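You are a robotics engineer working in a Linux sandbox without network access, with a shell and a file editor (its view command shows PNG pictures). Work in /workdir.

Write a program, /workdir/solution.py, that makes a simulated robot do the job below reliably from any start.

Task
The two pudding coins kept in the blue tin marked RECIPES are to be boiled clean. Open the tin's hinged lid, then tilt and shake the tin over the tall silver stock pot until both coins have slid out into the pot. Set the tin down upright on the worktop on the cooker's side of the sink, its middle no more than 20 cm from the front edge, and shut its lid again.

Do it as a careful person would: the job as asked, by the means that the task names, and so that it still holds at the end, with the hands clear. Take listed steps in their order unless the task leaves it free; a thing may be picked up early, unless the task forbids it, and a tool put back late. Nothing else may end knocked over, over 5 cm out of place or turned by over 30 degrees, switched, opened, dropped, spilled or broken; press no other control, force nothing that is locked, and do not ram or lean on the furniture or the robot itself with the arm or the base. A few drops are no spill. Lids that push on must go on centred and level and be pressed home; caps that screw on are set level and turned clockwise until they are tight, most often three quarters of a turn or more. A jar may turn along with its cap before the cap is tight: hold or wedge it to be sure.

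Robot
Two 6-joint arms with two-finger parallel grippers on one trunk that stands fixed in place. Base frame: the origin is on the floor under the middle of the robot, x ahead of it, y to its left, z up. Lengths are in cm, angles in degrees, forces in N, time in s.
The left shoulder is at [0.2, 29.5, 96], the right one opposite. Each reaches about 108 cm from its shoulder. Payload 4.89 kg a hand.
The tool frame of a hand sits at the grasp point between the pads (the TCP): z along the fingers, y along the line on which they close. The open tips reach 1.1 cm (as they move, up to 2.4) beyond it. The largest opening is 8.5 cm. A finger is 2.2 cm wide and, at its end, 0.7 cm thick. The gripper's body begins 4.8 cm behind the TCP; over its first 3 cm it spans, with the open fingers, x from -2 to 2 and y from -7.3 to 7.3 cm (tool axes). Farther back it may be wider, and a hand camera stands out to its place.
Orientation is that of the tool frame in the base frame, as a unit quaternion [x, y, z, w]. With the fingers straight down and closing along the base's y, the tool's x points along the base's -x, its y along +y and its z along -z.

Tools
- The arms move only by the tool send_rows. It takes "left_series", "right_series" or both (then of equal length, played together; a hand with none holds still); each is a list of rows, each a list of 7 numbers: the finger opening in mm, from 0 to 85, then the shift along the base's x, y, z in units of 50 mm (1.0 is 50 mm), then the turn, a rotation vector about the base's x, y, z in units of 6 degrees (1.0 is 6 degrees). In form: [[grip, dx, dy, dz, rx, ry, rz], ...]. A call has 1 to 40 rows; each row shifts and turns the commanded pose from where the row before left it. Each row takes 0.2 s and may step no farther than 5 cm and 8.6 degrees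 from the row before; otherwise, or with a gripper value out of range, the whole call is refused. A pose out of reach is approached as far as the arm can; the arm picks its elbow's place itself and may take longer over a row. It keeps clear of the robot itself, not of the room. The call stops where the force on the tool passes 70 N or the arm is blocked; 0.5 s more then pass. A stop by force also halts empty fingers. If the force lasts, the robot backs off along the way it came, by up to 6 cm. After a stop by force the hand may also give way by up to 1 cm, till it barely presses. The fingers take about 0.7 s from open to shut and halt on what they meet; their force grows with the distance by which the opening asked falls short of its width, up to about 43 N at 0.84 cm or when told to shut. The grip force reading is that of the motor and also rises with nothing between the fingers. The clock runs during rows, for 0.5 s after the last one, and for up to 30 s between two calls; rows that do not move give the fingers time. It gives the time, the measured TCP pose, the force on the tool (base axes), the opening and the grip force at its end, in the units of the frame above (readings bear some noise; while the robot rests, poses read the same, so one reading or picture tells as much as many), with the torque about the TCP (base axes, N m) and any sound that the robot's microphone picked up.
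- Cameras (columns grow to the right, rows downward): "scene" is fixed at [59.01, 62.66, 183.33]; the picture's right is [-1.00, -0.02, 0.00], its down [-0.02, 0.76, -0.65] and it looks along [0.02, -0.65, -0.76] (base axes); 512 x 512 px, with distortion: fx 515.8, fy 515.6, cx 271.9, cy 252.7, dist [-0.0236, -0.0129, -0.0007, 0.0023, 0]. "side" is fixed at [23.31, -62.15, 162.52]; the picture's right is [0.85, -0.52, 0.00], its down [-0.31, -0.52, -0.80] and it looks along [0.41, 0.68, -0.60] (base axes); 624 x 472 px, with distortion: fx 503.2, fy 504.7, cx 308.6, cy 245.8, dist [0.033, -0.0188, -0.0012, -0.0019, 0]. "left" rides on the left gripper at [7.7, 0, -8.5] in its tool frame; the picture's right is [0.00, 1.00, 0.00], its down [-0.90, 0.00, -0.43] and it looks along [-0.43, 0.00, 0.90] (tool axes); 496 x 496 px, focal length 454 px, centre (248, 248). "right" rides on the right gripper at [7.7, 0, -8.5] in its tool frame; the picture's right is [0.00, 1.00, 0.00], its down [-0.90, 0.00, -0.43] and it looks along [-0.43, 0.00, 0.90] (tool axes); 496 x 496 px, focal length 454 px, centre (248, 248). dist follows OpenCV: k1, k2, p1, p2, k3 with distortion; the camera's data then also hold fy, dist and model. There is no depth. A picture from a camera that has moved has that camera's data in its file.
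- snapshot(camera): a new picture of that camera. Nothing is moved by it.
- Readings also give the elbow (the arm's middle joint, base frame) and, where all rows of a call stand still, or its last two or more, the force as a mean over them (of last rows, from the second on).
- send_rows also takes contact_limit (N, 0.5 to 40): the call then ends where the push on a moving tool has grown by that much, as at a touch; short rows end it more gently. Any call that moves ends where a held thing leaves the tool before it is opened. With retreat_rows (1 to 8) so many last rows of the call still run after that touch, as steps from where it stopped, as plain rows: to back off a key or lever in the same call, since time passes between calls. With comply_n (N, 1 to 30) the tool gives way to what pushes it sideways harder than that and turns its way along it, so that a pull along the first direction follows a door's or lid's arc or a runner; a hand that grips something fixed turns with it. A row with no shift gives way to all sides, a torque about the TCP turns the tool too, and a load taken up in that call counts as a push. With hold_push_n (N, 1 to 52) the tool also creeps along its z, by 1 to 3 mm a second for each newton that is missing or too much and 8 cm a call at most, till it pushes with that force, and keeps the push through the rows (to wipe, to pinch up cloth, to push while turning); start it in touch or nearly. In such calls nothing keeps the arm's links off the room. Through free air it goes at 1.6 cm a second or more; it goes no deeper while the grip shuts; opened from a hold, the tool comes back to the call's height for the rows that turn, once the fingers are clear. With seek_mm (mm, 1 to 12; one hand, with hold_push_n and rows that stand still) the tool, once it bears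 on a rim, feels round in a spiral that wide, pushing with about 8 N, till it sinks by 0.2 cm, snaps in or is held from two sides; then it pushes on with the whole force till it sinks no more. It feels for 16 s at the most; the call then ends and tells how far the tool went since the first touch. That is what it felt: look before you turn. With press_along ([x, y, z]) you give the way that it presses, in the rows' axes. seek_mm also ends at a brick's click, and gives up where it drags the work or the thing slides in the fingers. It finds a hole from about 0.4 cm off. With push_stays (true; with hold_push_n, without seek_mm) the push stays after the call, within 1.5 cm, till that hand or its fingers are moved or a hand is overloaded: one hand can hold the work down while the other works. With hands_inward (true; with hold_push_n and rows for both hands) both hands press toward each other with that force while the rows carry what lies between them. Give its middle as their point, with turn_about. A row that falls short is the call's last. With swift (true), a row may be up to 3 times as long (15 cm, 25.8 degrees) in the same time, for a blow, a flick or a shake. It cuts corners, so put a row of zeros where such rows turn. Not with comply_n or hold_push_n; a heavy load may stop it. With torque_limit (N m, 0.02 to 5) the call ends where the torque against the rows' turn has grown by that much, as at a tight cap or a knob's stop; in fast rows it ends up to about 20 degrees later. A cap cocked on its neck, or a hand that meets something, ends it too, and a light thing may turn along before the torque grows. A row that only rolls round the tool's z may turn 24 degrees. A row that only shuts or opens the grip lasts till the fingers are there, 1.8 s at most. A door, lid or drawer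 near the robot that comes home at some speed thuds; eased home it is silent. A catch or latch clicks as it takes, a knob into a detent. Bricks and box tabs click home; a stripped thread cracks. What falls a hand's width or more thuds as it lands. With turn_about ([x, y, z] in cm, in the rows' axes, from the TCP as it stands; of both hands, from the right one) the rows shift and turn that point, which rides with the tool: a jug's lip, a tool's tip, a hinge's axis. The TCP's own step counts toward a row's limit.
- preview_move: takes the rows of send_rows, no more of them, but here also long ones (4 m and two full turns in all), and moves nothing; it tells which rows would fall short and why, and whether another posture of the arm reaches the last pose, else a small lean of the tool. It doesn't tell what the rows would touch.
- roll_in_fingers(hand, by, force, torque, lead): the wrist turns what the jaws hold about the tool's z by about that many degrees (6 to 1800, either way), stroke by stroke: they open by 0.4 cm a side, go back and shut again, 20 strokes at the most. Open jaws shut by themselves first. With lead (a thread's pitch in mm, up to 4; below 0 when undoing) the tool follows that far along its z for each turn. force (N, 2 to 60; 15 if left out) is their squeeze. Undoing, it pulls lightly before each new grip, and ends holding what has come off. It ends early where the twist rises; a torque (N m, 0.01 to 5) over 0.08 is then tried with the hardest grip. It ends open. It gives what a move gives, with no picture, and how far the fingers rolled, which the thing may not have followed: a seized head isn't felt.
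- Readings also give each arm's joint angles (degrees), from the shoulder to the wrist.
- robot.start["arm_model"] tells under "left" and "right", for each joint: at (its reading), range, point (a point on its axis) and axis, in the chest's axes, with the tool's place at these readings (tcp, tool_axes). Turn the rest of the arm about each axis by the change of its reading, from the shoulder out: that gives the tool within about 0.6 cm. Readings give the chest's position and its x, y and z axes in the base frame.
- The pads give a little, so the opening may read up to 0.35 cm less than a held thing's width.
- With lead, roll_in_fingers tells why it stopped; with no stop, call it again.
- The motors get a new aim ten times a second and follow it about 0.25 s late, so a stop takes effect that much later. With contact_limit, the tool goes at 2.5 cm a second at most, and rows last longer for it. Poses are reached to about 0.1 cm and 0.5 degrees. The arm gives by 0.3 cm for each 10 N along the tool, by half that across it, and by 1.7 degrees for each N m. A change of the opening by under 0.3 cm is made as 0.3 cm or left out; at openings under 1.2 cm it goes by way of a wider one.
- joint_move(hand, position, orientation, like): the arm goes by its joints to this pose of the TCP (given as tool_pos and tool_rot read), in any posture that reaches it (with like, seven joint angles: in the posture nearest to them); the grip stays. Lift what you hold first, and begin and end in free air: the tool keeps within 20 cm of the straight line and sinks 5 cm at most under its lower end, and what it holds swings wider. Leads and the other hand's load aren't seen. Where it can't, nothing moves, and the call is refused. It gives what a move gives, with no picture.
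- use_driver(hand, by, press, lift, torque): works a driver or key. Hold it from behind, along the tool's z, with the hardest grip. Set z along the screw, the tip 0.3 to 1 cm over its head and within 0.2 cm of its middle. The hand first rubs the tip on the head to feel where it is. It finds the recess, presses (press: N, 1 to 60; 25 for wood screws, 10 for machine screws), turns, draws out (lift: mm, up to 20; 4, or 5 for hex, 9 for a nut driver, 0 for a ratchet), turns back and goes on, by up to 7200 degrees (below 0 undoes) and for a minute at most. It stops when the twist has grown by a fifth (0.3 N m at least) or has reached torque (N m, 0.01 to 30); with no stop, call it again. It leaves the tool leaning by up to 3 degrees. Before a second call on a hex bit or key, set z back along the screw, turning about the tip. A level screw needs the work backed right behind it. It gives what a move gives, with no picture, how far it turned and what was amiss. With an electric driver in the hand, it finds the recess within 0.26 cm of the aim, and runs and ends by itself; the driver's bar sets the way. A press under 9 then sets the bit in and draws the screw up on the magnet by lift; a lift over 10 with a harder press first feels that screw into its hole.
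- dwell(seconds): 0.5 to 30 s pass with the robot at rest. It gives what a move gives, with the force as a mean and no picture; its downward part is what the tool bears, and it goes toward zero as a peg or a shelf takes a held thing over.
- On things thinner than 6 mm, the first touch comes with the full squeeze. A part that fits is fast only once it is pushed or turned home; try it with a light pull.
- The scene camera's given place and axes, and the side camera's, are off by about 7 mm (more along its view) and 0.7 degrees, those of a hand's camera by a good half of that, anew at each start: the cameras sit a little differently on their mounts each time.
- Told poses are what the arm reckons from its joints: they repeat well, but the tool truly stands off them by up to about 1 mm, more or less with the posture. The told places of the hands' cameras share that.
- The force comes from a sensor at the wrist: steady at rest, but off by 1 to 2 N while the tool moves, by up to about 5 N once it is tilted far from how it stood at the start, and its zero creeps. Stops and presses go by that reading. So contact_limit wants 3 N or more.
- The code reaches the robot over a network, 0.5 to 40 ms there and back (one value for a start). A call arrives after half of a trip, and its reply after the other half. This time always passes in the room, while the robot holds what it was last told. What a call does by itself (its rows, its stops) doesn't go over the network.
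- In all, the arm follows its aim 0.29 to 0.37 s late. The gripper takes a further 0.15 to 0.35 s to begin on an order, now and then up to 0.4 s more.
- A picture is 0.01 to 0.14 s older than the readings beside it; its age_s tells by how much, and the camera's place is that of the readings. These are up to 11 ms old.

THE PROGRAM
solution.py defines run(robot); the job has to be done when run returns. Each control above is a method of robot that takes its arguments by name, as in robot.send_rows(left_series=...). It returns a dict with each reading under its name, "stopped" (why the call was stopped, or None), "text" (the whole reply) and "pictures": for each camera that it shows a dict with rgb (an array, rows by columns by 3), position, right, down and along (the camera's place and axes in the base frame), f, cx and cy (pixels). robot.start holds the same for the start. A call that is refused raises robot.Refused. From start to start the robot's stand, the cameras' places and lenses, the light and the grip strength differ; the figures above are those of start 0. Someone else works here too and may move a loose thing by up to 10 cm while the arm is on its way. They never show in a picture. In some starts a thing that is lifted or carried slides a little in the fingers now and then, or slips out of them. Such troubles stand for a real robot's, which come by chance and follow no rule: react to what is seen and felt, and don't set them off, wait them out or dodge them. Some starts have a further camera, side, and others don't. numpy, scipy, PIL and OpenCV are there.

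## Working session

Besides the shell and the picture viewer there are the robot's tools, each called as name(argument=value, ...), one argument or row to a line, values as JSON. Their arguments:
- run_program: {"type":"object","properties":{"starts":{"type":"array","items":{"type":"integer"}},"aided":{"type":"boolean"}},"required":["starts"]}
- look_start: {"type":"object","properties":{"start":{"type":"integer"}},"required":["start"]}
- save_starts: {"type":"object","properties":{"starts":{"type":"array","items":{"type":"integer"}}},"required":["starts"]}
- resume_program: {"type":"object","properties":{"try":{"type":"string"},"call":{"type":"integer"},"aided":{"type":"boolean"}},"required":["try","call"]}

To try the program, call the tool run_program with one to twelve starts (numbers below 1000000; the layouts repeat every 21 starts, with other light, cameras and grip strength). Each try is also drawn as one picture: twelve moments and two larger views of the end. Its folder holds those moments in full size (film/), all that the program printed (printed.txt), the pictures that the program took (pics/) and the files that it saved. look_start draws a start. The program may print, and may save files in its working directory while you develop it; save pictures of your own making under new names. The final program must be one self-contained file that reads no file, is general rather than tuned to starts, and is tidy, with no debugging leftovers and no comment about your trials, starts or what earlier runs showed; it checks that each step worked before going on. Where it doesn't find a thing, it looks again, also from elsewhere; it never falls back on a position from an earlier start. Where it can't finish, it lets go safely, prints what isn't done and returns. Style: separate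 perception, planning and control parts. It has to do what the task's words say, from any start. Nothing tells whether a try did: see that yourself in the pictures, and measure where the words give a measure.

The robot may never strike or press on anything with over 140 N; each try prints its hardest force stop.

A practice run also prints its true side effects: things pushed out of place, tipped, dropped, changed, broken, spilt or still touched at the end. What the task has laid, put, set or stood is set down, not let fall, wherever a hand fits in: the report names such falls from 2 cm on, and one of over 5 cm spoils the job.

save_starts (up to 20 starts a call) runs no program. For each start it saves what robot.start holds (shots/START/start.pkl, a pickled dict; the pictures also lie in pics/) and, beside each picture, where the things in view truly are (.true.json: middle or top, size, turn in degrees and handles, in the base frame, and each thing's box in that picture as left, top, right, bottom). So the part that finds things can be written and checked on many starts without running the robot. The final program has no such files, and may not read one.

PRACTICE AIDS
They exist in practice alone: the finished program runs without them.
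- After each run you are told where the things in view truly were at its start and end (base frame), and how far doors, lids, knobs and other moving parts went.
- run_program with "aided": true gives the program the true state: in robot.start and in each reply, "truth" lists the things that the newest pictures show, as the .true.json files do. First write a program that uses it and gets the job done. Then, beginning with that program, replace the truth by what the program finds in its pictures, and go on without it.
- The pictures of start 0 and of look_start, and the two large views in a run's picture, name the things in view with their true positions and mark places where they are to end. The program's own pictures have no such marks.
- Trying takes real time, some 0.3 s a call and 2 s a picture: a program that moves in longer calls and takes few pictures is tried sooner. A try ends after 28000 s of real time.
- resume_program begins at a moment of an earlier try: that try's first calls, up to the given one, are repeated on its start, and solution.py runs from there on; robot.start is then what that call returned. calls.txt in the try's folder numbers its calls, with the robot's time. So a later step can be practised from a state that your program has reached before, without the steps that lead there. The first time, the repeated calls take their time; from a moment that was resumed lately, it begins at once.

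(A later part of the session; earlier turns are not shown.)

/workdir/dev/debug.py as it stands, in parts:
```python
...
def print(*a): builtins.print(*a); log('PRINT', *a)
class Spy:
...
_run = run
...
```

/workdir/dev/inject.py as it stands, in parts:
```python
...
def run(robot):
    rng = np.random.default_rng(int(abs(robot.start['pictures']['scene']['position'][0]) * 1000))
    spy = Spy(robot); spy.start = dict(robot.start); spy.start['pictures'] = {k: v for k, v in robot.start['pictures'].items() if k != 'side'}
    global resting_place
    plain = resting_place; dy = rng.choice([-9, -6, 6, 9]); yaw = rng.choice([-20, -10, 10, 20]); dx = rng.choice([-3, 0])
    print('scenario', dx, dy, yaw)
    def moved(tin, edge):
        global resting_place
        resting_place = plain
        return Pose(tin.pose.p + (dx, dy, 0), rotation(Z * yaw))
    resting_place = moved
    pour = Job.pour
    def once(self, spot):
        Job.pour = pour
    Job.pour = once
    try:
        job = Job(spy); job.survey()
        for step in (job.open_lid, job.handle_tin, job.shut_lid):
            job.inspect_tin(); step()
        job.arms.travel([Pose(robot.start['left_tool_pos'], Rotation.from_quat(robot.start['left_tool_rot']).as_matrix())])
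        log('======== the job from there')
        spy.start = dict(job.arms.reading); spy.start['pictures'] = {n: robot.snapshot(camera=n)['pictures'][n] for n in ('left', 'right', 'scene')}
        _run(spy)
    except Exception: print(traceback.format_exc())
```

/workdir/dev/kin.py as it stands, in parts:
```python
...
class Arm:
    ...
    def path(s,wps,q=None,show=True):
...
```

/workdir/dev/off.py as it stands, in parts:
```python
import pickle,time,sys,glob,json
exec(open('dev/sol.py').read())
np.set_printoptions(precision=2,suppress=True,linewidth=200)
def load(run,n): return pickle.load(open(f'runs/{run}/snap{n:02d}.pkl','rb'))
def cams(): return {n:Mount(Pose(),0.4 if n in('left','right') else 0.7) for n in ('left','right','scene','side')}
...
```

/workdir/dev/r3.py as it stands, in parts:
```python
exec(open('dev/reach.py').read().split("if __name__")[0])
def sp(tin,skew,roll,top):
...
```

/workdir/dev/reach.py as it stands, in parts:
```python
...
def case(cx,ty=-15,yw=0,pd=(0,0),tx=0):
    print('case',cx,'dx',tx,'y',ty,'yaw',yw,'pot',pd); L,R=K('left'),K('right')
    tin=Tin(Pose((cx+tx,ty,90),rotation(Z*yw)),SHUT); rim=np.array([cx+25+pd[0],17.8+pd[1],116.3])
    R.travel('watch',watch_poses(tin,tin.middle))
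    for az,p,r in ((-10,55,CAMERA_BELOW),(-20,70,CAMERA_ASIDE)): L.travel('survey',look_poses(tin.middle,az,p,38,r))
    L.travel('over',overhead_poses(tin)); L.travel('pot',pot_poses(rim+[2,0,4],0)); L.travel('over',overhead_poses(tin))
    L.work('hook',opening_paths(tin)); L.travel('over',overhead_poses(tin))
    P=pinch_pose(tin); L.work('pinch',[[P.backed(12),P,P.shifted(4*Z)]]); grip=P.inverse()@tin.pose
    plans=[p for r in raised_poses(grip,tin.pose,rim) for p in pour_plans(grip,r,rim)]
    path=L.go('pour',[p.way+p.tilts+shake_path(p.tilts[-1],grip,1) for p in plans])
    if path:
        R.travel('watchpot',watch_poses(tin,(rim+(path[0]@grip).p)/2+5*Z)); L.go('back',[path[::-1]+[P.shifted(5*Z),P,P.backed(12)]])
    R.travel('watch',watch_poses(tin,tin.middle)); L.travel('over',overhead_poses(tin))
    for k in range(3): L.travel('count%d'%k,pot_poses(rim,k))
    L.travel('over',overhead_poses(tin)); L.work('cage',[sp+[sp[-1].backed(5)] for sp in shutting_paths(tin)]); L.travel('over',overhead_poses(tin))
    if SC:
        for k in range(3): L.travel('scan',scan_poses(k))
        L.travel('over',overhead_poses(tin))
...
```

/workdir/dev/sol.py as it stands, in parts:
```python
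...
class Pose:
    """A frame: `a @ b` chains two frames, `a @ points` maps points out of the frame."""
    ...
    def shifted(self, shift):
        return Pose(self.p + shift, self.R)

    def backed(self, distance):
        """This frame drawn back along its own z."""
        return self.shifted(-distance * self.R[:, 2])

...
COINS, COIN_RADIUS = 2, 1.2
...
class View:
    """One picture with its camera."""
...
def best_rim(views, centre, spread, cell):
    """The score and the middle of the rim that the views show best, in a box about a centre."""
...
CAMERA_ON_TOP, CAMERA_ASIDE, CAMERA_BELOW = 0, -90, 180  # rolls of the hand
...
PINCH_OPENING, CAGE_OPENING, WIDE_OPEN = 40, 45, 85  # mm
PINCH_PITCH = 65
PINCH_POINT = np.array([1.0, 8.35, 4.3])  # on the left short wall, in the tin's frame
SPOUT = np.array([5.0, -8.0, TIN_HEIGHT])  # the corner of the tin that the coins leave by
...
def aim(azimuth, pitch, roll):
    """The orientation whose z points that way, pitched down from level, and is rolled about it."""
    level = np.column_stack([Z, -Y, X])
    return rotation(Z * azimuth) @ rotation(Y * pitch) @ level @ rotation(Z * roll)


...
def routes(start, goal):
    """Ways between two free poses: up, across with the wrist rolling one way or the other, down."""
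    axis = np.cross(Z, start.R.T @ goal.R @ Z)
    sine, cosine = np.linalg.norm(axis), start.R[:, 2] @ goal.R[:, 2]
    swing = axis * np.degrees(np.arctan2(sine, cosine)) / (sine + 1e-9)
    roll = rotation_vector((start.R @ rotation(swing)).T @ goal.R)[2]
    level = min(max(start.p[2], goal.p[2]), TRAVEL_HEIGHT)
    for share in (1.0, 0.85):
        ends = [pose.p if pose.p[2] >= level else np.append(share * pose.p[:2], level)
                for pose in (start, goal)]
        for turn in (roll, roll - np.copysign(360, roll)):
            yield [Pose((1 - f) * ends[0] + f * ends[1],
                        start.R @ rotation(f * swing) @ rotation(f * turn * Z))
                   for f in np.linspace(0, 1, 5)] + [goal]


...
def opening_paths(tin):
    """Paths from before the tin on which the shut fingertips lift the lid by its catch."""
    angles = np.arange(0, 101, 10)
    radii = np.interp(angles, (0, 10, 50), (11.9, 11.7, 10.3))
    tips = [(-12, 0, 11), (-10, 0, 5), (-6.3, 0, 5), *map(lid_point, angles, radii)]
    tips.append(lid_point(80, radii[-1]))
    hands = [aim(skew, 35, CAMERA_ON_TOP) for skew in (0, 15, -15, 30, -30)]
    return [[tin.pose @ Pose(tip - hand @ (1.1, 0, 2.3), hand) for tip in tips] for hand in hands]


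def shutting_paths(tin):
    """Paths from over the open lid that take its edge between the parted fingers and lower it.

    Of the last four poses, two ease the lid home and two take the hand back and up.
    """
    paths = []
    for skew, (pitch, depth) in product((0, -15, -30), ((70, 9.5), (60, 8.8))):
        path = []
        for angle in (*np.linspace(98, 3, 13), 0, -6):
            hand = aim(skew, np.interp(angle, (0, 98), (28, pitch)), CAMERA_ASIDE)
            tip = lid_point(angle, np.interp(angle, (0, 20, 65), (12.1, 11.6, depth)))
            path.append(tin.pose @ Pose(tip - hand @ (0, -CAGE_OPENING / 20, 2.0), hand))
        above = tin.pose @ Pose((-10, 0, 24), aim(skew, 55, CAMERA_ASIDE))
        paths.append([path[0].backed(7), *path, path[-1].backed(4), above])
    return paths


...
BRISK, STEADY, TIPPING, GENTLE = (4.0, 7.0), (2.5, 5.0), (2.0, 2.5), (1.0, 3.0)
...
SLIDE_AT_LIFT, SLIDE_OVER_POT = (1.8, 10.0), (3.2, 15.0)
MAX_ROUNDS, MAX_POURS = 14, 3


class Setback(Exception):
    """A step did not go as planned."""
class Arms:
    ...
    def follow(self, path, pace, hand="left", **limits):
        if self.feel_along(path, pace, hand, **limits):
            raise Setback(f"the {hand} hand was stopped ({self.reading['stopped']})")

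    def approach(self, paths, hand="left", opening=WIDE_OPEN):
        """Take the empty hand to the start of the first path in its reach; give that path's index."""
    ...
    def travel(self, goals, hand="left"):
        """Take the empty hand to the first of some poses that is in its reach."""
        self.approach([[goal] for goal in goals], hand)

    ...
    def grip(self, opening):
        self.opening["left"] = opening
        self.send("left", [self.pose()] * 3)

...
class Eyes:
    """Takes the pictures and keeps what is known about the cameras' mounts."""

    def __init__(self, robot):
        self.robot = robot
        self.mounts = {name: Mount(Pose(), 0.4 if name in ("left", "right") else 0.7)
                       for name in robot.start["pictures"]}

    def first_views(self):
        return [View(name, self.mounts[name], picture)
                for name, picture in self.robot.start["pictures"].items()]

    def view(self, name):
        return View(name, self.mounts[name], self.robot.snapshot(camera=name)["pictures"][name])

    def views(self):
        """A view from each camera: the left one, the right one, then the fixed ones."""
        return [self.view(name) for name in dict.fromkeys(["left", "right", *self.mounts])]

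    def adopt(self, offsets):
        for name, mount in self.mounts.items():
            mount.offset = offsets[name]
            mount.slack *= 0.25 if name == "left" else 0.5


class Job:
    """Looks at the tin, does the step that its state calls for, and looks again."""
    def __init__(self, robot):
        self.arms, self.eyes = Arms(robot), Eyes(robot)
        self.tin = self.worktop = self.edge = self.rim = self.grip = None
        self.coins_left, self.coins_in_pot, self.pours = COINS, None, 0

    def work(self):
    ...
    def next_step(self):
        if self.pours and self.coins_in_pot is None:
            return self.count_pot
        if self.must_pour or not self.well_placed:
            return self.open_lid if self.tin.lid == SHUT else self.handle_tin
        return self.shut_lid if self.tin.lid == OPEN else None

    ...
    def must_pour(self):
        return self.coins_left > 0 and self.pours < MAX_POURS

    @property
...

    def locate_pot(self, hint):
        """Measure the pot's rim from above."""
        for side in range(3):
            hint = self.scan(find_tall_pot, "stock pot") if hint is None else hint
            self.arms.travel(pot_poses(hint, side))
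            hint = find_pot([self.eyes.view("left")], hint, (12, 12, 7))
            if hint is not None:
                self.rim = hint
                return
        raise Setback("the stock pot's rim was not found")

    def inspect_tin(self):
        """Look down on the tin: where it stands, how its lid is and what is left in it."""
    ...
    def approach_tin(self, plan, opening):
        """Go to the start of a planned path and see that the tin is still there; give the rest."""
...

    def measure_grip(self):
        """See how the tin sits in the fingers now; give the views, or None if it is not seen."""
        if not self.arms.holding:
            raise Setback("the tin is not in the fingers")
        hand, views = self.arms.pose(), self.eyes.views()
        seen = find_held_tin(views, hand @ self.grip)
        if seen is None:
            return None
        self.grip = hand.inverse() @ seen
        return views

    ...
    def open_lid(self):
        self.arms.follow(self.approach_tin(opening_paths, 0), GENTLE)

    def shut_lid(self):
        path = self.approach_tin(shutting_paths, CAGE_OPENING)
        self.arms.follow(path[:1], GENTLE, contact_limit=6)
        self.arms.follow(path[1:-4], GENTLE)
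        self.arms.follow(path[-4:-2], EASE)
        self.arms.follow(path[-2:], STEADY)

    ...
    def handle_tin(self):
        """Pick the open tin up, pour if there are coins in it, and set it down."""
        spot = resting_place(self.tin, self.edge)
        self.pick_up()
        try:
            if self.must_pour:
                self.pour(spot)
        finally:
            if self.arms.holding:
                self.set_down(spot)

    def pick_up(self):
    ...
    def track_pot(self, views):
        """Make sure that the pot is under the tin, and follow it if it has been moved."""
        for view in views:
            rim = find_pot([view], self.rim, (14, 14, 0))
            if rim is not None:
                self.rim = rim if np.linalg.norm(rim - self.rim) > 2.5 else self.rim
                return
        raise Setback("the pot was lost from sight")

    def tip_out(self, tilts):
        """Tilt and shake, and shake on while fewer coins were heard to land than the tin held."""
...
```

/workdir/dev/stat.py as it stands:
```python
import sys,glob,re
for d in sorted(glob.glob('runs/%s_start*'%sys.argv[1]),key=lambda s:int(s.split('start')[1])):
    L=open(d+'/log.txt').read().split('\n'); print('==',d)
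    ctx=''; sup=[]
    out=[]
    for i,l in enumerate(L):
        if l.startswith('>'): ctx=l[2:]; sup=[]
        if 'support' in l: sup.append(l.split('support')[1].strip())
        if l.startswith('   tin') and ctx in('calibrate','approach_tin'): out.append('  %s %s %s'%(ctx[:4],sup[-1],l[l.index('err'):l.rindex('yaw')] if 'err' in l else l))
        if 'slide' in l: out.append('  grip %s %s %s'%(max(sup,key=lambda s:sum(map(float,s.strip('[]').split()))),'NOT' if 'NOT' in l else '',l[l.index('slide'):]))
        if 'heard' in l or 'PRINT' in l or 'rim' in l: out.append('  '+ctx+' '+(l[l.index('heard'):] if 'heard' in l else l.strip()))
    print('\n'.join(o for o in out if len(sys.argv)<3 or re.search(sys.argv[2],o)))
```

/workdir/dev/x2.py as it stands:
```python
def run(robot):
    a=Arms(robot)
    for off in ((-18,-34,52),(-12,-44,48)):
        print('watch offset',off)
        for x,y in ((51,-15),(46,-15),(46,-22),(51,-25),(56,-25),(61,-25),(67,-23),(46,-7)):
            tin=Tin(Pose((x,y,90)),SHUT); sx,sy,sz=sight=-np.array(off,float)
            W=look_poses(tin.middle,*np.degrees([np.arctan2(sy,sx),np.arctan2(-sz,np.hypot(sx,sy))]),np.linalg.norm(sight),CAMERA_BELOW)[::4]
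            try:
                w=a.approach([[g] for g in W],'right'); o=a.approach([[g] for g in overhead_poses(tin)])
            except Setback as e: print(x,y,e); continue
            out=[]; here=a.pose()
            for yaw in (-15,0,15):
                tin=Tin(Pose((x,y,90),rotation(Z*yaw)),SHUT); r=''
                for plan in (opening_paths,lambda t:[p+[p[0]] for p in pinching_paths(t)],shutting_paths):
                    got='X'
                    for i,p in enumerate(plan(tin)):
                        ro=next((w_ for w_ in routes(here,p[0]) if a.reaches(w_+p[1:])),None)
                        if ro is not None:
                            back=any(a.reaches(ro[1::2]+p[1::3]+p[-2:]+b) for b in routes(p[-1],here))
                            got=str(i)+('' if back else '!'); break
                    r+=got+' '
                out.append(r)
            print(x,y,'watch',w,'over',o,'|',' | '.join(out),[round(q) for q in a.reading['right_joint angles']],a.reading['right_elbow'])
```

```bash
cd /workdir; python - <<'EOF'
s=open('dev/sol.py').read()
def rep(a,b,n=1):
    global s
    assert s.count(a)==n,(a,s.count(a)); s=s.replace(a,b)
rep('''    tips = [(-12, 0, 11), (-10, 0, 5), (-6.3, 0, 5), *map(lid_point, angles, radii)]
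''','''    tips = [(-10, 0, 13), (-9.5, 0, 5), (-6.3, 0, 5), *map(lid_point, angles, radii)]
''')
rep('''    hands = [aim(skew, 35, CAMERA_ON_TOP) for skew in (0, 15, -15, 30, -30)]
''','''    hands = [aim(skew, pitch, CAMERA_ON_TOP)
             for skew, pitch in product((0, -15, 15, -30), (35, 50))]
''')
rep('''    for skew, (pitch, depth) in product((0, -15, -30), ((70, 9.5), (60, 8.8))):
''','''    for skew, (pitches, depth) in product((0, -15, -30), CAGE_STYLES):
''')
rep("np.interp(angle, (0, 98), (28, pitch))","np.interp(angle, (0, 98), pitches)")
rep('''PINCH_PITCH = 65
''','''# The hand's pitch at the shut and at the open lid, and the fingertip's distance from the hinge there.
CAGE_STYLES = ((28, 70), 9.5), ((42, 70), 9.5), ((35, 60), 8.8)
PINCH_PITCH = 65
''')
rep('''    for share in (1.0, 0.85):
        ends = [pose.p if pose.p[2] >= level else np.append(share * pose.p[:2], level)
                for pose in (start, goal)]
''','''    for detour in ((0, 0), (-8, 2), (0, 10)):
        ends = [pose.p if pose.p[2] >= level else np.append(pose.p[:2] + detour, level)
                for pose in (start, goal)]
''')
open('dev/sol.py','w').write(s)
s=open('dev/x2.py').read()
s=s.replace("((-18,-34,52),(-12,-44,48))","((-18,-34,52),(-12,-36,52))")
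open('dev/x2.py','w').write(s)
s=open('dev/reach.py').read()
s=s.replace("[sp+[sp[-1].backed(5)] for sp in shutting_paths(tin)]","shutting_paths(tin)").replace(",4)\n",",6)\n")
open('dev/reach.py','w').write(s)
EOF
python dev/reach.py | grep -B2 FAIL; cat dev/sol.py dev/x2.py > solution.py
```

```text
(no output)
```

run_program(
  starts=[0],
  aided=true,
)

```text
start 0: the program ran to its end; ended at 126 s after 1463 calls; force stops 0; side effects: none; picture: runs/016_start0/film.png
truly, at the start (base frame, cm): recipes tin lid middle [60.8, -15.0, 97.8], turned to -0.0 degrees (shut 0.0, open 105.0); recipes tin middle [61.0, -15.0, 93.7], turned -90.0 degrees; stock pot middle [86.0, 17.8, 104.7], turned -46.0 degrees; sink bench top [61.0, -7.0, 90.0], turned -90.0 degrees
truly, at the end (base frame, cm): recipes tin lid middle [60.8, -15.0, 97.8], turned to -0.0 degrees (shut 0.0, open 105.0); recipes tin middle [61.0, -15.0, 93.7], turned -90.0 degrees; stock pot middle [86.0, 17.8, 104.7], turned -46.0 degrees; sink bench top [61.0, -7.0, 90.0], turned -90.0 degrees
truly, parts that move: recipes tin lid turns from 0 (shut) to 105 (open) degrees: -0 at the start, -0 to -0 on the way, -0 at the end
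watch offset (-18, -34, 52)
51 -15 watch 0 over 0 | 0 0 0  | 0 0 0  | 0 0 0  [-33, -18, 0, 66, 47, 79, -95] [-4.7, -34.21, 136.41]
46 -15 watch 0 over 0 | 0 0 0  | 0 0 0  | 1 0 1  [-40, -23, 0, 68, 42, 80, -103] [-6.4, -30.51, 135.01]
46 -22 watch 0 over 0 | 2 0 3  | 6 0 6  | X 0 X  [-53, -21, 0, 66, 40, 80, -116] [-2.52, -29.41, 135.71]
51 -25 watch 0 over 0 | 0 0 0  | 2! 0 4  | X 0 4  [-49, -14, 0, 62, 44, 80, -111] [-0.21, -33.9, 137.3]
56 -25 watch 0 over 0 | 0 0 0  | 0 0 0  | 1 0 2  [-42, -8, 0, 59, 48, 79, -105] [1.92, -37.3, 138.0]
61 -25 watch 0 over 0 | 0 0 2  | 0 0 2  | 0 0 5  [-37, -2, 0, 54, 50, 79, -100] [5.09, -40.51, 138.49]
67 -23 watch 0 over 0 | 0 0 2  | 0 0 5  | 0 0 5  [-30, 5, 0, 46, 51, 79, -93] [9.62, -43.3, 138.31]
46 -7 watch 0 over 0 | 0 0 0  | 0 0 0  | 0 0 0  [-21, -24, 0, 69, 47, 79, -83] [-9.8, -35.2, 134.89]
watch offset (-12, -36, 52)
51 -15 watch 0 over 0 | 0 0 0  | 0 0 0  | 0 0 0  [-30, -11, 0, 60, 48, 80, -102] [-0.4, -37.51, 137.8]
46 -15 watch 0 over 0 | 0 0 0  | 0 0 0  | 2 0 1  [-35, -17, 0, 64, 44, 80, -107] [-3.6, -34.4, 136.69]
46 -22 watch 0 over 0 | 0 0 1  | 6 0 6  | X 0 X  [-46, -14, 0, 62, 43, 81, -119] [-0.69, -34.0, 137.21]
51 -25 watch 0 over 0 | 0 0 0  | 2 0 4  | 6! 0 X  [-44, -7, 0, 57, 45, 80, -116] [2.8, -38.0, 138.21]
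56 -25 watch 0 over 0 | 0 0 0  | 0 0 2  | 3 0 2  [-39, -1, 0, 52, 47, 80, -110] [6.0, -41.11, 138.5]
61 -25 watch 0 over 0 | 0 0 2  | 0 0 2  | 1 0 5  [-35, 6, 0, 44, 47, 80, -107] [10.3, -44.12, 138.19]
67 -23 watch 0 over 0 | 0 0 2  | 0 0 5  | 0 0 5  [-29, 15, 0, 34, 47, 80, -101] [15.79, -46.59, 137.1]
46 -7 watch 0 over 0 | 0 0 0  | 0 0 0  | 0 0 0  [-20, -18, 0, 66, 48, 80, -92] [-5.89, -36.88, 136.5]
```

```bash
cd /workdir; python - <<'EOF'
s=open('dev/inject.py').read()
s=s.replace("job.arms.travel([Pose(robot.start['left_tool_pos'], Rotation.from_quat(robot.start['left_tool_rot']).as_matrix())])","job.inspect_tin()")
open('dev/inject.py','w').write(s)
EOF
cat > dev/inject2.py <<'EOF'

# ---- development: each approach first goes for a wrong place; the first lift loses the tin
def run(robot):
    rng = np.random.default_rng(int(abs(robot.start['pictures']['scene']['position'][0]) * 1000))
    real = Job.approach_tin; done = set()
    def wrong(self, plan, opening):
        rest = real(self, plan, opening)
        if plan in done: return rest
        done.add(plan)
        d = np.array([rng.uniform(-4, 2), rng.choice([-1, 1]) * rng.uniform(3, 8), 0]); print('wrong by', d, plan.__name__)
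        self.tin = replace(self.tin, pose=self.tin.pose.shifted(d))
        return plan(self.tin)[self.arms.approach(plan(self.tin), opening=opening)][1:]
    Job.approach_tin = wrong
    pour = Job.pour
    def slip(self, spot):
        Job.pour = pour
        h = rng.uniform(2.5, 5); print('slip at', h + 4)
        self.arms.follow([self.arms.pose().shifted(h * Z)], STEADY); self.arms.grip(15); self.arms.grip(0)
        raise Setback('injected slip')
    Job.pour = slip
    try: _run(Spy(robot))
    except Exception: print(traceback.format_exc())
EOF
cat dev/sol.py dev/debug.py dev/inject2.py > solution.py
```

```text
(no output)
```

run_program(
  starts=[0,16,17,18,20,24],
  aided=true,
)

```text
start 0: the program ran to its end; ended at 275 s after 221 calls; force stops 0; side effects: none; picture: runs/017_start0/film.png
truly, at the start (base frame, cm): recipes tin lid middle [60.8, -15.0, 97.8], turned to -0.0 degrees (shut 0.0, open 105.0); recipes tin middle [61.0, -15.0, 93.7], turned -90.0 degrees; stock pot middle [86.0, 17.8, 104.7], turned -46.0 degrees; sink bench top [61.0, -7.0, 90.0], turned -90.0 degrees
truly, at the end (base frame, cm): recipes tin lid middle [59.5, -8.6, 97.8], turned to -0.0 degrees (shut 0.0, open 105.0); recipes tin middle [59.7, -8.6, 93.7], turned -94.0 degrees; stock pot middle [86.0, 17.8, 104.7], turned -46.0 degrees; steel pan middle [84.5, -11.3, 95.6], turned -90.0 degrees; dinner plate middle [84.3, -11.6, 91.2], turned -90.0 degrees
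truly, parts that move: recipes tin lid turns from 0 (shut) to 105 (open) degrees: -0 at the start, -0 to 105 on the way, -0 at the end; back right ring dial turns from 0 (shut) to 210 (open) degrees: 0 at the start, 0 to 0 on the way, 0 at the end
wrong by [1.92 4.56 0.  ] opening_paths
wrong by [-0.41  6.51  0.  ] pinching_paths
Setback: the fingers missed the tin's wall.
slip at 6.693381420378465
Setback: injected slip.
wrong by [-2.59 -3.2   0.  ] shutting_paths
Done.

start 16: the program ran to its end; ended at 291 s after 266 calls; force stops 0; side effects: none; picture: runs/017_start16/film.png
truly, at the start (base frame, cm): recipes tin lid middle [50.8, -15.0, 97.8], turned to -0.0 degrees (shut 0.0, open 105.0); recipes tin middle [51.0, -15.0, 93.7], turned -90.0 degrees; stock pot middle [76.0, 17.8, 104.7], turned -46.0 degrees; sink bench top [51.0, -7.0, 90.0], turned -90.0 degrees
truly, at the end (base frame, cm): recipes tin lid middle [47.5, -19.2, 97.8], turned to -0.0 degrees (shut 0.0, open 105.0); recipes tin middle [47.7, -19.1, 93.7], turned -82.0 degrees; stock pot middle [76.0, 17.8, 104.7], turned -46.0 degrees; sink bench top [51.0, -7.0, 90.0], turned -90.0 degrees; spoon middle [67.8, -30.0, 90.4], turned -28.0 degrees; steel pan middle [74.5, -11.3, 95.6], turned -90.0 degrees; dinner plate middle [74.3, -11.6, 91.2], turned -90.0 degrees
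truly, parts that move: recipes tin lid turns from 0 (shut) to 105 (open) degrees: -0 at the start, -0 to 105 on the way, -0 at the end; back right ring dial turns from 0 (shut) to 210 (open) degrees: 0 at the start, 0 to 0 on the way, 0 at the end
wrong by [-0.89 -7.79  0.  ] opening_paths
wrong by [ 0.1  -7.11  0.  ] pinching_paths
Setback: the fingers missed the tin's wall.
slip at 7.124676192664149
Setback: injected slip.
wrong by [-1.86 -6.16  0.  ] shutting_paths
Done.

start 17: the program ran to its end; ended at 283 s after 237 calls; force stops 0; side effects: none; picture: runs/017_start17/film.png
truly, at the start (base frame, cm): recipes tin lid middle [55.8, -15.0, 97.8], turned to -0.0 degrees (shut 0.0, open 105.0); recipes tin middle [56.0, -15.0, 93.7], turned -90.0 degrees; stock pot middle [81.0, 17.8, 104.7], turned -46.0 degrees; sink bench top [56.0, -7.0, 90.0], turned -90.0 degrees
truly, at the end (base frame, cm): recipes tin lid middle [56.9, -14.7, 97.8], turned to -0.0 degrees (shut 0.0, open 105.0); recipes tin middle [57.1, -14.7, 93.7], turned -87.0 degrees; stock pot middle [81.0, 17.8, 104.7], turned -46.0 degrees; sink bench top [56.0, -7.0, 90.0], turned -90.0 degrees; steel pan middle [79.5, -11.3, 95.6], turned -90.0 degrees; dinner plate middle [79.3, -11.6, 91.2], turned -90.0 degrees; spoon middle [72.8, -30.0, 90.4], turned -28.0 degrees
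truly, parts that move: recipes tin lid turns from 0 (shut) to 105 (open) degrees: -0 at the start, -0 to 105 on the way, -0 at the end; back right ring dial turns from 0 (shut) to 210 (open) degrees: 0 at the start, 0 to 0 on the way, 0 at the end
wrong by [-3.12 -3.66  0.  ] opening_paths
wrong by [-1.19  4.89  0.  ] pinching_paths
Setback: the left hand was stopped (stopped in row 8 (left hand): the force on the tool changed by as much as was asked; the commanded pose now lies on the row's line, as far along as the tool got).
slip at 6.850083011918288
Setback: injected slip.
wrong by [-2.64  6.62  0.  ] shutting_paths
Done.

start 18: the program ran to its end; ended at 286 s after 238 calls; force stops 0; side effects: recipes tin was dropped, not set down; recipes tin was let fall 7 cm into its place; picture: runs/017_start18/film.png
truly, at the start (base frame, cm): recipes tin lid middle [50.8, -15.0, 97.8], turned to -0.0 degrees (shut 0.0, open 105.0); recipes tin middle [51.0, -15.0, 93.7], turned -90.0 degrees; stock pot middle [76.0, 17.8, 104.7], turned -46.0 degrees; sink bench top [51.0, -7.0, 90.0], turned -90.0 degrees
truly, at the end (base frame, cm): recipes tin lid middle [52.4, -13.4, 97.8], turned to -0.0 degrees (shut 0.0, open 105.0); recipes tin middle [52.6, -13.4, 93.7], turned -83.0 degrees; stock pot middle [76.0, 17.8, 104.7], turned -46.0 degrees; coin middle [79.6, 27.3, 93.6], turned -70.0 degrees; steel pan middle [74.5, -11.3, 95.6], turned -90.0 degrees; dinner plate middle [74.3, -11.6, 91.2], turned -90.0 degrees; spoon middle [67.8, -30.0, 90.4], turned -28.0 degrees
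truly, parts that move: recipes tin lid turns from 0 (shut) to 105 (open) degrees: -0 at the start, -0 to 105 on the way, -0 at the end; back right ring dial turns from 0 (shut) to 210 (open) degrees: 0 at the start, 0 to 0 on the way, 0 at the end
wrong by [-3.04  3.73  0.  ] opening_paths
wrong by [1.5  3.22 0.  ] pinching_paths
Setback: the left hand was stopped (stopped in row 4 (left hand): the force on the tool changed by as much as was asked; the commanded pose now lies on the row's line, as far along as the tool got).
slip at 8.346830930212619
Setback: injected slip.
wrong by [-2.61  5.82  0.  ] shutting_paths
Done.

start 20: the program ran to its end; ended at 262 s after 225 calls; force stops 0; side effects: recipes tin was dropped, not set down; recipes tin was let fall 7 cm into its place; picture: runs/017_start20/film.png
truly, at the start (base frame, cm): recipes tin lid middle [55.8, -15.0, 97.8], turned to -0.0 degrees (shut 0.0, open 105.0); recipes tin middle [56.0, -15.0, 93.7], turned -90.0 degrees; stock pot middle [81.0, 17.8, 104.7], turned -46.0 degrees; sink bench top [56.0, -7.0, 90.0], turned -90.0 degrees
truly, at the end (base frame, cm): recipes tin lid middle [57.8, -14.3, 97.8], turned to -0.0 degrees (shut 0.0, open 105.0); recipes tin middle [58.0, -14.2, 93.7], turned -83.0 degrees; stock pot middle [81.0, 17.8, 104.7], turned -46.0 degrees; sink bench top [56.0, -7.0, 90.0], turned -90.0 degrees; steel pan middle [79.5, -11.3, 95.6], turned -90.0 degrees; dinner plate middle [79.3, -11.6, 91.2], turned -90.0 degrees; spoon middle [72.8, -30.0, 90.4], turned -28.0 degrees
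truly, parts that move: recipes tin lid turns from 0 (shut) to 105 (open) degrees: -0 at the start, -0 to 105 on the way, -0 at the end; back right ring dial turns from 0 (shut) to 210 (open) degrees: 0 at the start, 0 to 0 on the way, 0 at the end
wrong by [ 1.71 -5.83  0.  ] opening_paths
wrong by [ 0.94 -4.79  0.  ] pinching_paths
Setback: the left hand was stopped (stopped in row 8 (left hand): the force on the tool changed by as much as was asked; the commanded pose now lies on the row's line, as far along as the tool got).
slip at 8.125199455432792
Setback: injected slip.
wrong by [ 1.3  -4.81  0.  ] shutting_paths
Done.

start 24: the program ran to its end; ended at 273 s after 225 calls; force stops 0; side effects: recipes tin was dropped, not set down; recipes tin was let fall 6 cm into its place; picture: runs/017_start24/film.png
truly, at the start (base frame, cm): recipes tin lid middle [60.8, -15.0, 97.8], turned to -0.0 degrees (shut 0.0, open 105.0); recipes tin middle [61.0, -15.0, 93.7], turned -90.0 degrees; stock pot middle [86.0, 17.8, 104.7], turned -46.0 degrees; sink bench top [61.0, -7.0, 90.0], turned -90.0 degrees
truly, at the end (base frame, cm): recipes tin lid middle [63.0, -13.8, 97.8], turned to -0.0 degrees (shut 0.0, open 105.0); recipes tin middle [63.2, -13.7, 93.7], turned -82.0 degrees; stock pot middle [86.0, 17.8, 104.7], turned -46.0 degrees; sink bench top [61.0, -7.0, 90.0], turned -90.0 degrees; steel pan middle [84.5, -11.3, 95.6], turned -90.0 degrees; dinner plate middle [84.3, -11.6, 91.2], turned -90.0 degrees; spoon middle [77.8, -30.0, 90.4], turned -28.0 degrees
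truly, parts that move: recipes tin lid turns from 0 (shut) to 105 (open) degrees: -0 at the start, -0 to 105 on the way, -0 at the end; back right ring dial turns from 0 (shut) to 210 (open) degrees: 0 at the start, 0 to 0 on the way, 0 at the end
wrong by [ 1.82 -6.67  0.  ] opening_paths
wrong by [-1.92 -6.74  0.  ] pinching_paths
Setback: the fingers missed the tin's wall.
slip at 7.492694248990058
Setback: injected slip.
wrong by [-0.74  3.35  0.  ] shutting_paths
Done.
```

```bash
cd /workdir; cat runs/012_start15/pics/$(ls runs/012_start15/pics | grep json | sed -n 20p); echo; cat > dev/t13.py <<'EOF'
exec(open('dev/off.py').read())
import os,re
from PIL import Image
def pic(f):
    j=json.load(open(f[:-4]+'.json')) if os.path.exists(f[:-4]+'.json') else json.load(open(os.path.dirname(f)+'/000_'+f.split('_')[-1][:-4]+'.json'))
    j['rgb']=np.array(Image.open(f).convert('RGB')); return j
if __name__=='__main__':
  for d in sorted(glob.glob('runs/012_*'))+['runs/011_start0']:
    log=open(d+'/log.txt').read(); rim=np.array(re.search(r'rim \[(.*?)\]',log).group(1).split(),float)
    F=sorted(glob.glob(d+'/pics/*.png')); C=cams(); out=[]
    R=[i for i,f in enumerate(F) if f.endswith('right.png') and pic(f)['position'][2]>150 and not f.split('/')[-1].startswith('000')]
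    for i in R:
        s=''
        if not F[i-1].endswith('left.png') or pic(F[i-1])['position'][2]<125: continue
        for f in F[i:i+3]:
            n=f.split('_')[-1][:-4]; v=View(n,C[n],pic(f))
            _,r=best_rim([v],rim,np.array((14,14,0)),0.7); sc,r=best_rim([v],r,np.array((2,2,0)),0.4)
            s+=' %.2f/%4.1f'%(sc,np.linalg.norm(r-rim))
        out.append(F[i].split('/')[-1][:3]+s)
    print(d[-7:],' | '.join(out[:3]))
EOF
python dev/t13.py
```

```text
{"position": [72.66, 64.09, 185.63], "right": [-0.9813, 0.1925, 0.0], "down": [0.1431, 0.7293, -0.6691], "along": [-0.1288, -0.6566, -0.7432], "f": 511.9, "cx": 271.9, "cy": 252.7, "fy": 511.7, "dist": [-0.0236, -0.0129, -0.0007, 0.0023, 0], "model": "radial", "age_s": 0.103}
start15 
start16 
start17 
start18 
start19 
start20 
start21 
start22 
start23 
start24 
start25 
start26 
_start0 
```

```bash
cd /workdir; python - <<'EOF'
exec(open('dev/t13.py').read().split("if __name__")[0])
for f in sorted(glob.glob('runs/012_start15/pics/*.png')):
    if 'right' in f or 'left' in f: print(f.split('/')[-1][:-4],np.round(pic(f)['position']).astype(int),end='; ')
EOF
```

```text
000_left [ 30   9 151]; 000_right [ 26 -20 151]; 003_right [ 43 -49 146]; 007_left [ 39 -11 125]; 010_left [ 48 -11 129]; 014_left [ 56 -15 130]; 015_right [ 43 -49 146]; 018_left [ 56 -15 130]; 022_left [ 78  19 147]; 025_left [ 56 -15 130]; 026_right [ 43 -49 146]; 031_left [ 44 -15 113]; 032_right [ 43 -49 146]; 039_left [ 56 -15 130]; 040_right [ 43 -49 146]; 047_left [ 46  -7 110]; 048_right [ 43 -49 146]; 056_left [ 51  -7 103]; 057_right [ 43 -49 146]; 065_left [ 52  -6 130]; 066_right [ 43 -49 146]; 072_left [ 89  20 143]; 073_right [ 43 -49 146]; 087_left [ 52  -7 130]; 088_right [ 43 -49 146]; 095_left [ 51  -6 104]; 096_right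 [ 43 -49 146]; 101_left [51 -6 99]; 102_right [ 43 -49 146]; 111_left [ 57 -15 130]; 112_right [ 43 -49 146]; 117_left [ 77  19 147]; 121_left [ 56 -15 130]; 122_right [ 43 -49 146]; 127_left [ 64  -7 125]; 128_right [ 43 -49 146]; 139_left [ 56 -15 130]; 140_right [ 43 -49 146]; 
```

```bash
cd /workdir; python - <<'EOF'
s=open('dev/t13.py').read()
s=s.replace("pic(f)['position'][2]>150 and","pic(f)['along'][2]>-0.66 and")
open('dev/t13.py','w').write(s)
EOF
python dev/t13.py
```

```text
start15 066 0.19/16.1 0.76/ 0.6 0.67/ 0.4 | 073 0.66/ 1.4 0.37/ 0.3 0.71/ 0.4 | 088 0.19/15.6 0.76/ 0.6 0.66/ 0.4
start16 074 0.19/16.1 0.41/ 3.2 0.60/ 0.9 | 081 0.69/ 1.2 0.36/ 2.6 0.66/ 0.5 | 096 0.18/16.6 0.40/ 3.2 0.59/ 0.9
start17 066 0.18/10.3 0.74/ 0.7 0.69/ 0.9 | 073 0.54/ 0.8 0.63/ 0.7 0.35/ 0.9 | 088 0.15/16.4 0.74/ 0.7 0.69/ 0.9
start18 074 0.21/15.5 0.76/ 0.3 0.42/ 0.5 | 081 0.61/ 0.4 0.70/ 0.3 0.65/ 0.3 | 096 0.21/15.2 0.77/ 0.3 0.42/ 0.5
start19 066 0.19/17.6 0.59/ 0.7 0.69/ 0.4 | 073 0.66/ 0.4 0.29/ 0.7 0.66/ 0.3 | 088 0.17/17.5 0.59/ 0.7 0.68/ 0.4
start20 066 0.17/16.3 0.51/ 1.3 0.83/ 0.7 | 073 0.67/ 0.1 0.68/ 1.3 0.31/ 0.8 | 088 0.17/16.0 0.51/ 1.3 0.83/ 0.7
start21 066 0.19/18.1 0.55/ 1.8 0.86/ 0.8 | 073 0.62/ 1.1 0.61/ 1.8 0.43/ 0.6 | 088 0.17/10.7 0.57/ 1.8 0.86/ 0.8
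start22 073 0.20/13.9 0.80/ 1.1 0.37/ 0.1 | 080 0.64/ 0.8 0.65/ 1.1 0.60/ 0.1 | 095 0.21/13.9 0.80/ 1.1 0.37/ 0.1
start23 065 0.22/14.5 0.69/ 1.7 0.69/ 0.5 | 072 0.67/ 1.1 0.34/ 1.7 0.58/ 0.5 | 087 0.22/14.8 0.69/ 1.7 0.69/ 0.3
start24 065 0.18/18.2 0.75/ 0.3 0.74/ 0.7 | 072 0.69/ 1.1 0.40/ 0.1 0.62/ 0.7 | 087 0.14/12.6 0.74/ 0.3 0.74/ 0.7
start25 074 0.19/16.7 0.67/ 1.8 0.66/ 1.4 | 081 0.61/ 1.4 0.58/ 2.2 0.31/ 1.4 | 096 0.17/16.7 0.66/ 1.8 0.66/ 1.4
start26 065 0.19/15.1 0.41/ 3.3 0.91/ 0.9 | 072 0.66/ 1.9 0.49/ 3.2 0.31/ 0.6 | 087 0.17/13.1 0.43/ 3.3 0.91/ 0.9
_start0 065 0.19/16.6 0.80/ 2.5 0.14/12.7 | 072 0.62/ 1.6 0.28/ 2.5 0.13/13.2 | 087 0.19/11.2 0.80/ 2.5 0.21/ 4.6
```

```bash
cd /workdir; python - <<'EOF'
s=open('dev/sol.py').read()
def rep(a,b,n=1):
    global s
    assert s.count(a)==n,(a,s.count(a)); s=s.replace(a,b)
rep('''MAX_ROUNDS, MAX_POURS = 14, 3
''','''MAX_ROUNDS, MAX_LIFTS, MAX_POURS = 18, 6, 3
''')
rep('''        self.coins_left, self.coins_in_pot, self.pours = COINS, None, 0
''','''        self.coins_left, self.coins_in_pot = COINS, 0  # in the pot: None while a count is due
        self.lifts = self.pours = 0
''')
rep('''        if self.pours and self.coins_in_pot is None:
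            return self.count_pot
''','''        if self.rim is None:
            return self.locate_pot
        if self.coins_in_pot is None:
            return self.count_pot
''')
rep('''        return self.coins_left > 0 and self.pours < MAX_POURS
''','''        missing = self.coins_left > 0 or self.coins_in_pot < COINS
        return missing and self.pours < MAX_POURS and self.lifts < MAX_LIFTS
''')
rep("def locate_pot(self, hint):","def locate_pot(self, hint=None):")
rep('''                return
        raise Setback("the pot was lost from sight")
''','''                return
        self.rim = None
        raise Setback("the pot was lost from sight")
''')
rep('''        self.pick_up()
        try:
            if self.must_pour:
                self.pour(spot)
        finally:
''','''        self.pick_up()
        try:
            if self.must_pour:
                self.pour(spot)
        finally:
            self.lifts += 1
''')
rep('''self.approach_tin(opening_paths, 0), GENTLE)''','''self.approach_tin(opening_paths, 0), GENTLE, contact_limit=15)''')
rep('''        self.arms.follow(path[1:-4], GENTLE)
''','''        self.arms.follow(path[1:-4], GENTLE, contact_limit=15)
''')
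open('dev/sol.py','w').write(s)
EOF
cat > dev/inject3.py <<'EOF'

# ---- development: blank first pictures, no side camera, pot lost once in flight, first pour too timid
def run(robot):
    spy = Spy(robot); spy.start = dict(robot.start)
    spy.start['pictures'] = {k: dict(v, rgb=v['rgb'] * 0) for k, v in robot.start['pictures'].items() if k != 'side'}
    track = Job.track_pot
    def lost(self, views):
        Job.track_pot = track; track(self, [])
    Job.track_pot = lost
    tip = Job.tip_out
    def timid(self, tilts):
        Job.tip_out = tip; self.pours += 1; self.coins_in_pot = None
    Job.tip_out = timid
    try: _run(spy)
    except Exception: print(traceback.format_exc())
EOF
cat dev/sol.py dev/debug.py dev/inject3.py > solution.py
```

```text
(no output)
```

run_program(
  starts=[0,16,20,26],
  aided=true,
)

```text
start 0: the program ran to its end; ended at 335 s after 247 calls; force stops 0; side effects: none; picture: runs/018_start0/film.png
truly, at the start (base frame, cm): recipes tin lid middle [60.8, -15.0, 97.8], turned to -0.0 degrees (shut 0.0, open 105.0); recipes tin middle [61.0, -15.0, 93.7], turned -90.0 degrees; stock pot middle [86.0, 17.8, 104.7], turned -46.0 degrees; sink bench top [61.0, -7.0, 90.0], turned -90.0 degrees
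truly, at the end (base frame, cm): recipes tin lid middle [61.1, -14.3, 97.8], turned to -0.0 degrees (shut 0.0, open 105.0); recipes tin middle [61.3, -14.2, 93.7], turned -89.0 degrees; stock pot middle [86.0, 17.8, 104.7], turned -46.0 degrees; sink bench top [61.0, -7.0, 90.0], turned -90.0 degrees; steel pan middle [84.5, -11.3, 95.6], turned -90.0 degrees; dinner plate middle [84.3, -11.6, 91.2], turned -90.0 degrees; spoon middle [77.8, -30.0, 90.4], turned -28.0 degrees
truly, parts that move: recipes tin lid turns from 0 (shut) to 105 (open) degrees: -0 at the start, -0 to 105 on the way, -0 at the end; back right ring dial turns from 0 (shut) to 210 (open) degrees: 0 at the start, 0 to 0 on the way, 0 at the end
Setback: the pot was lost from sight.
Done.

start 16: the program ran to its end; ended at 327 s after 245 calls; force stops 0; side effects: none; picture: runs/018_start16/film.png
truly, at the start (base frame, cm): recipes tin lid middle [50.8, -15.0, 97.8], turned to -0.0 degrees (shut 0.0, open 105.0); recipes tin middle [51.0, -15.0, 93.7], turned -90.0 degrees; stock pot middle [76.0, 17.8, 104.7], turned -46.0 degrees; sink bench top [51.0, -7.0, 90.0], turned -90.0 degrees
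truly, at the end (base frame, cm): recipes tin lid middle [51.0, -15.2, 97.8], turned to -0.0 degrees (shut 0.0, open 105.0); recipes tin middle [51.2, -15.2, 93.7], turned -89.0 degrees; stock pot middle [76.0, 17.8, 104.7], turned -46.0 degrees; sink bench top [51.0, -7.0, 90.0], turned -90.0 degrees; steel pan middle [74.5, -11.3, 95.6], turned -90.0 degrees; dinner plate middle [74.3, -11.6, 91.2], turned -90.0 degrees; spoon middle [67.8, -30.0, 90.4], turned -28.0 degrees
truly, parts that move: recipes tin lid turns from 0 (shut) to 105 (open) degrees: -0 at the start, -0 to 105 on the way, -0 at the end; back right ring dial turns from 0 (shut) to 210 (open) degrees: 0 at the start, 0 to 0 on the way, 0 at the end
Setback: the pot was lost from sight.
Done.

start 20: the program ran to its end; ended at 317 s after 241 calls; force stops 0; side effects: none; picture: runs/018_start20/film.png
truly, at the start (base frame, cm): recipes tin lid middle [55.8, -15.0, 97.8], turned to -0.0 degrees (shut 0.0, open 105.0); recipes tin middle [56.0, -15.0, 93.7], turned -90.0 degrees; stock pot middle [81.0, 17.8, 104.7], turned -46.0 degrees; sink bench top [56.0, -7.0, 90.0], turned -90.0 degrees
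truly, at the end (base frame, cm): recipes tin lid middle [55.6, -15.0, 97.8], turned to -0.0 degrees (shut 0.0, open 105.0); recipes tin middle [55.8, -15.0, 93.7], turned -91.0 degrees; stock pot middle [81.0, 17.8, 104.7], turned -46.0 degrees; sink bench top [56.0, -7.0, 90.0], turned -90.0 degrees; steel pan middle [79.5, -11.3, 95.6], turned -90.0 degrees; dinner plate middle [79.3, -11.6, 91.2], turned -90.0 degrees; spoon middle [72.8, -30.0, 90.4], turned -28.0 degrees
truly, parts that move: recipes tin lid turns from 0 (shut) to 105 (open) degrees: -0 at the start, -0 to 105 on the way, -0 at the end; back right ring dial turns from 0 (shut) to 210 (open) degrees: 0 at the start, 0 to 0 on the way, 0 at the end
Setback: the pot was lost from sight.
Done.

start 26: the program ran to its end; ended at 339 s after 246 calls; force stops 0; side effects: none; picture: runs/018_start26/film.png
truly, at the start (base frame, cm): recipes tin lid middle [55.8, -15.0, 97.8], turned to -0.0 degrees (shut 0.0, open 105.0); recipes tin middle [56.0, -15.0, 93.7], turned -90.0 degrees; stock pot middle [81.0, 17.8, 104.7], turned -46.0 degrees; sink bench top [56.0, -7.0, 90.0], turned -90.0 degrees
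truly, at the end (base frame, cm): recipes tin lid middle [55.3, -14.8, 97.8], turned to -0.0 degrees (shut 0.0, open 105.0); recipes tin middle [55.5, -14.8, 93.7], turned -90.0 degrees; stock pot middle [81.0, 17.8, 104.7], turned -46.0 degrees; sink bench top [56.0, -7.0, 90.0], turned -90.0 degrees; steel pan middle [79.5, -11.3, 95.6], turned -90.0 degrees; dinner plate middle [79.3, -11.6, 91.2], turned -90.0 degrees; spoon middle [72.8, -30.0, 90.4], turned -28.0 degrees
truly, parts that move: recipes tin lid turns from 0 (shut) to 105 (open) degrees: -0 at the start, -0 to 105 on the way, -0 at the end; back right ring dial turns from 0 (shut) to 210 (open) degrees: 0 at the start, 0 to 0 on the way, 0 at the end
Setback: the pot was lost from sight.
Done.
```

```bash
cd /workdir; python dev/stat.py 018 'cali|appr|heard|rim' | tr -s ' ' | cut -c1-100; grep -E "^>" runs/018_start26/log.txt | tr -d '>\n' | sed 's/ measure_grip//g'; echo; sed -n '/> shut_lid/,$p' runs/018_start26/log.txt | cut -c1-150
```

```text
== runs/018_start0
 cali [0.9 0.93 0.98 0.95 1. ] err [-0.11 0.05 0.49] 
 scan rim [ 85.9 17.7 116.69] 0
 appr [0.87 0.94 1. ] err [-0.11 0.06 0.46] 
 appr [0.62 0.9 0.77] err [-0.03 -0.05 0.48] 
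 scan rim [ 85.9 17.7 116.69] 0
 appr [0.67 0.89 0.77] err [-0.02 0.01 0.48] 
 track_pot rim [ 85.9 17.7 116.69] 0
 count_pot rim [ 85.8 18. 116.69] 0
 appr [0.74 0.91 0.82] err [-0.07 0.02 0.48] 
 track_pot rim [ 85.8 18. 116.69] 0
 tip_out heard: thud
 count_pot rim [ 86.1 18. 116.69] 2
 appr [0.95 0.88 0.92] err [-0.22 0.04 0.49] 
== runs/018_start16
 cali [0.93 0.91 0.99 0.91 0.04] err [-0.19 0.03 0.32] 
 scan rim [ 76.1 17.8 116.14] 0
 appr [0.82 0.83 0.02] err [-0.16 0.03 0.29] 
 appr [0.72 0.84 0.18] err [-0.13 0.03 0.33] 
 scan rim [ 76.1 17.8 116.14] 0
 appr [0.74 0.86 0.19] err [-0.14 0.02 0.32] 
 track_pot rim [ 76.1 17.8 116.14] 0
 count_pot rim [ 76.1 17.7 116.14] 0
 appr [0.73 0.85 0.19] err [-0.12 0.11 0.32] 
 track_pot rim [ 76.1 17.7 116.14] 0
 tip_out heard: thud, thud
 count_pot rim [ 76.1 18. 116.14] 2
 appr [0.97 0.85 0.47] err [-0.2 0.08 0.34] 
== runs/018_start20
 cali [0.95 0.91 1. 0.8 0.81] err [-0.31 -0.09 0.57] 
 scan rim [ 81. 17.5 116.39] 0
 appr [0.88 0.84 0.83] err [-0.37 -0.01 0.52] 
 appr [0.74 0.76 0.79] err [-0.17 -0.11 0.54] 
 scan rim [ 80.9 17.5 116.39] 0
 appr [0.73 0.77 0.73] err [-0.27 -0.12 0.57] 
 track_pot rim [ 80.9 17.5 116.39] 0
 count_pot rim [ 81.2 17.4 116.39] 0
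 appr [0.69 0.77 0.76] err [-0.22 -0.09 0.57] 
 track_pot rim [ 81.2 17.4 116.39] 0
 tip_out heard: thud, thud
 count_pot rim [ 80.8 17.7 116.39] 2
 appr [0.98 0.75 0.72] err [-0.38 0.01 0.58] 
== runs/018_start26
 cali [0.9 0.92 1. 0.93 0.91] err [-0.1 -0.1 0.25] 
 scan rim [ 81. 17.5 116.08] 0
 appr [0.83 0.89 0.92] err [-0.08 -0.04 0.23] 
 appr [0.74 0.87 0.93] err [ 0.07 -0.14 0.26] 
 scan rim [ 81. 17.5 116.58] 0
 appr [0.71 0.92 0.94] err [ 0.08 -0.16 0.26] 
 track_pot rim [ 81. 17.5 116.58] 0
 count_pot rim [ 81. 17.8 116.58] 0
 appr [0.73 0.92 0.94] err [ 0.06 -0.18 0.26] 
 track_pot rim [ 81. 17.8 116.58] 0
 tip_out heard: thud
 count_pot rim [ 81. 17.8 116.58] 2
 appr [0.96 0.91 0.94] err [-0.12 -0.13 0.26] 
 scan calibrate locate_edge locate_pot scan inspect_tin open_lid approach_tin inspect_tin pick_up approach_tin pour track_pot set_down let_go let_go inspect_tin locate_pot scan inspect_tin pick_up approach_tin pour track_pot set_down let_go inspect_tin count_pot inspect_tin pick_up approach_tin pour track_pot tip_out set_down let_go inspect_tin count_pot inspect_tin shut_lid approach_tin inspect_tin
> shut_lid
> approach_tin
  #234 t 313.6 l 19 [61.43, -14.92, 116.51] F [-0.6, -0.3, 0.6] op 4.48 q [40, 35, 0, 47, 98, 103, -52] 
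     support [0.96 0.91 0.94]
   tin [ 55.38 -14.93  93.96] yaw -0.1 105.0 coins 0 err [-0.12 -0.13  0.26] yaw 0.0
  #238 t 317.8 l 8 [63.87, -14.86, 109.96] F [-0.3, -0.2, 1.0] op 4.48 q [39, 37, 0, 53, 106, 102, -53] 
  #239 t 326.4 l 25 [48.39, -15.0, 101.45] F [-1.1, -0.7, 0.6] op 4.48 q [57, 32, 0, 99, 176, 137, -54] 
  #240 t 331.4 l 21 [48.36, -14.93, 99.53] F [-1.0, -1.4, 1.0] op 4.48 q [57, 34, 0, 100, 179, 138, -54] 
  #241 t 333.9 l 9 [45.39, -14.88, 114.24] F [-1.6, -0.8, -0.1] op 4.48 q [53, 18, 0, 82, 122, 117, -42] 
> inspect_tin
  #243 t 338.6 l 20 [49.23, -14.89, 118.8] F [-1.4, -0.7, 0.2] op 8.47 q [50, 20, 0, 72, 115, 115, -135] 
     support [0.98 0.98 0.93]
   tin [ 55.42 -14.89  93.95] yaw -0.2 0.0 coins 0 err [-0.08 -0.09  0.25] yaw 0.0
PRINT Done.
```

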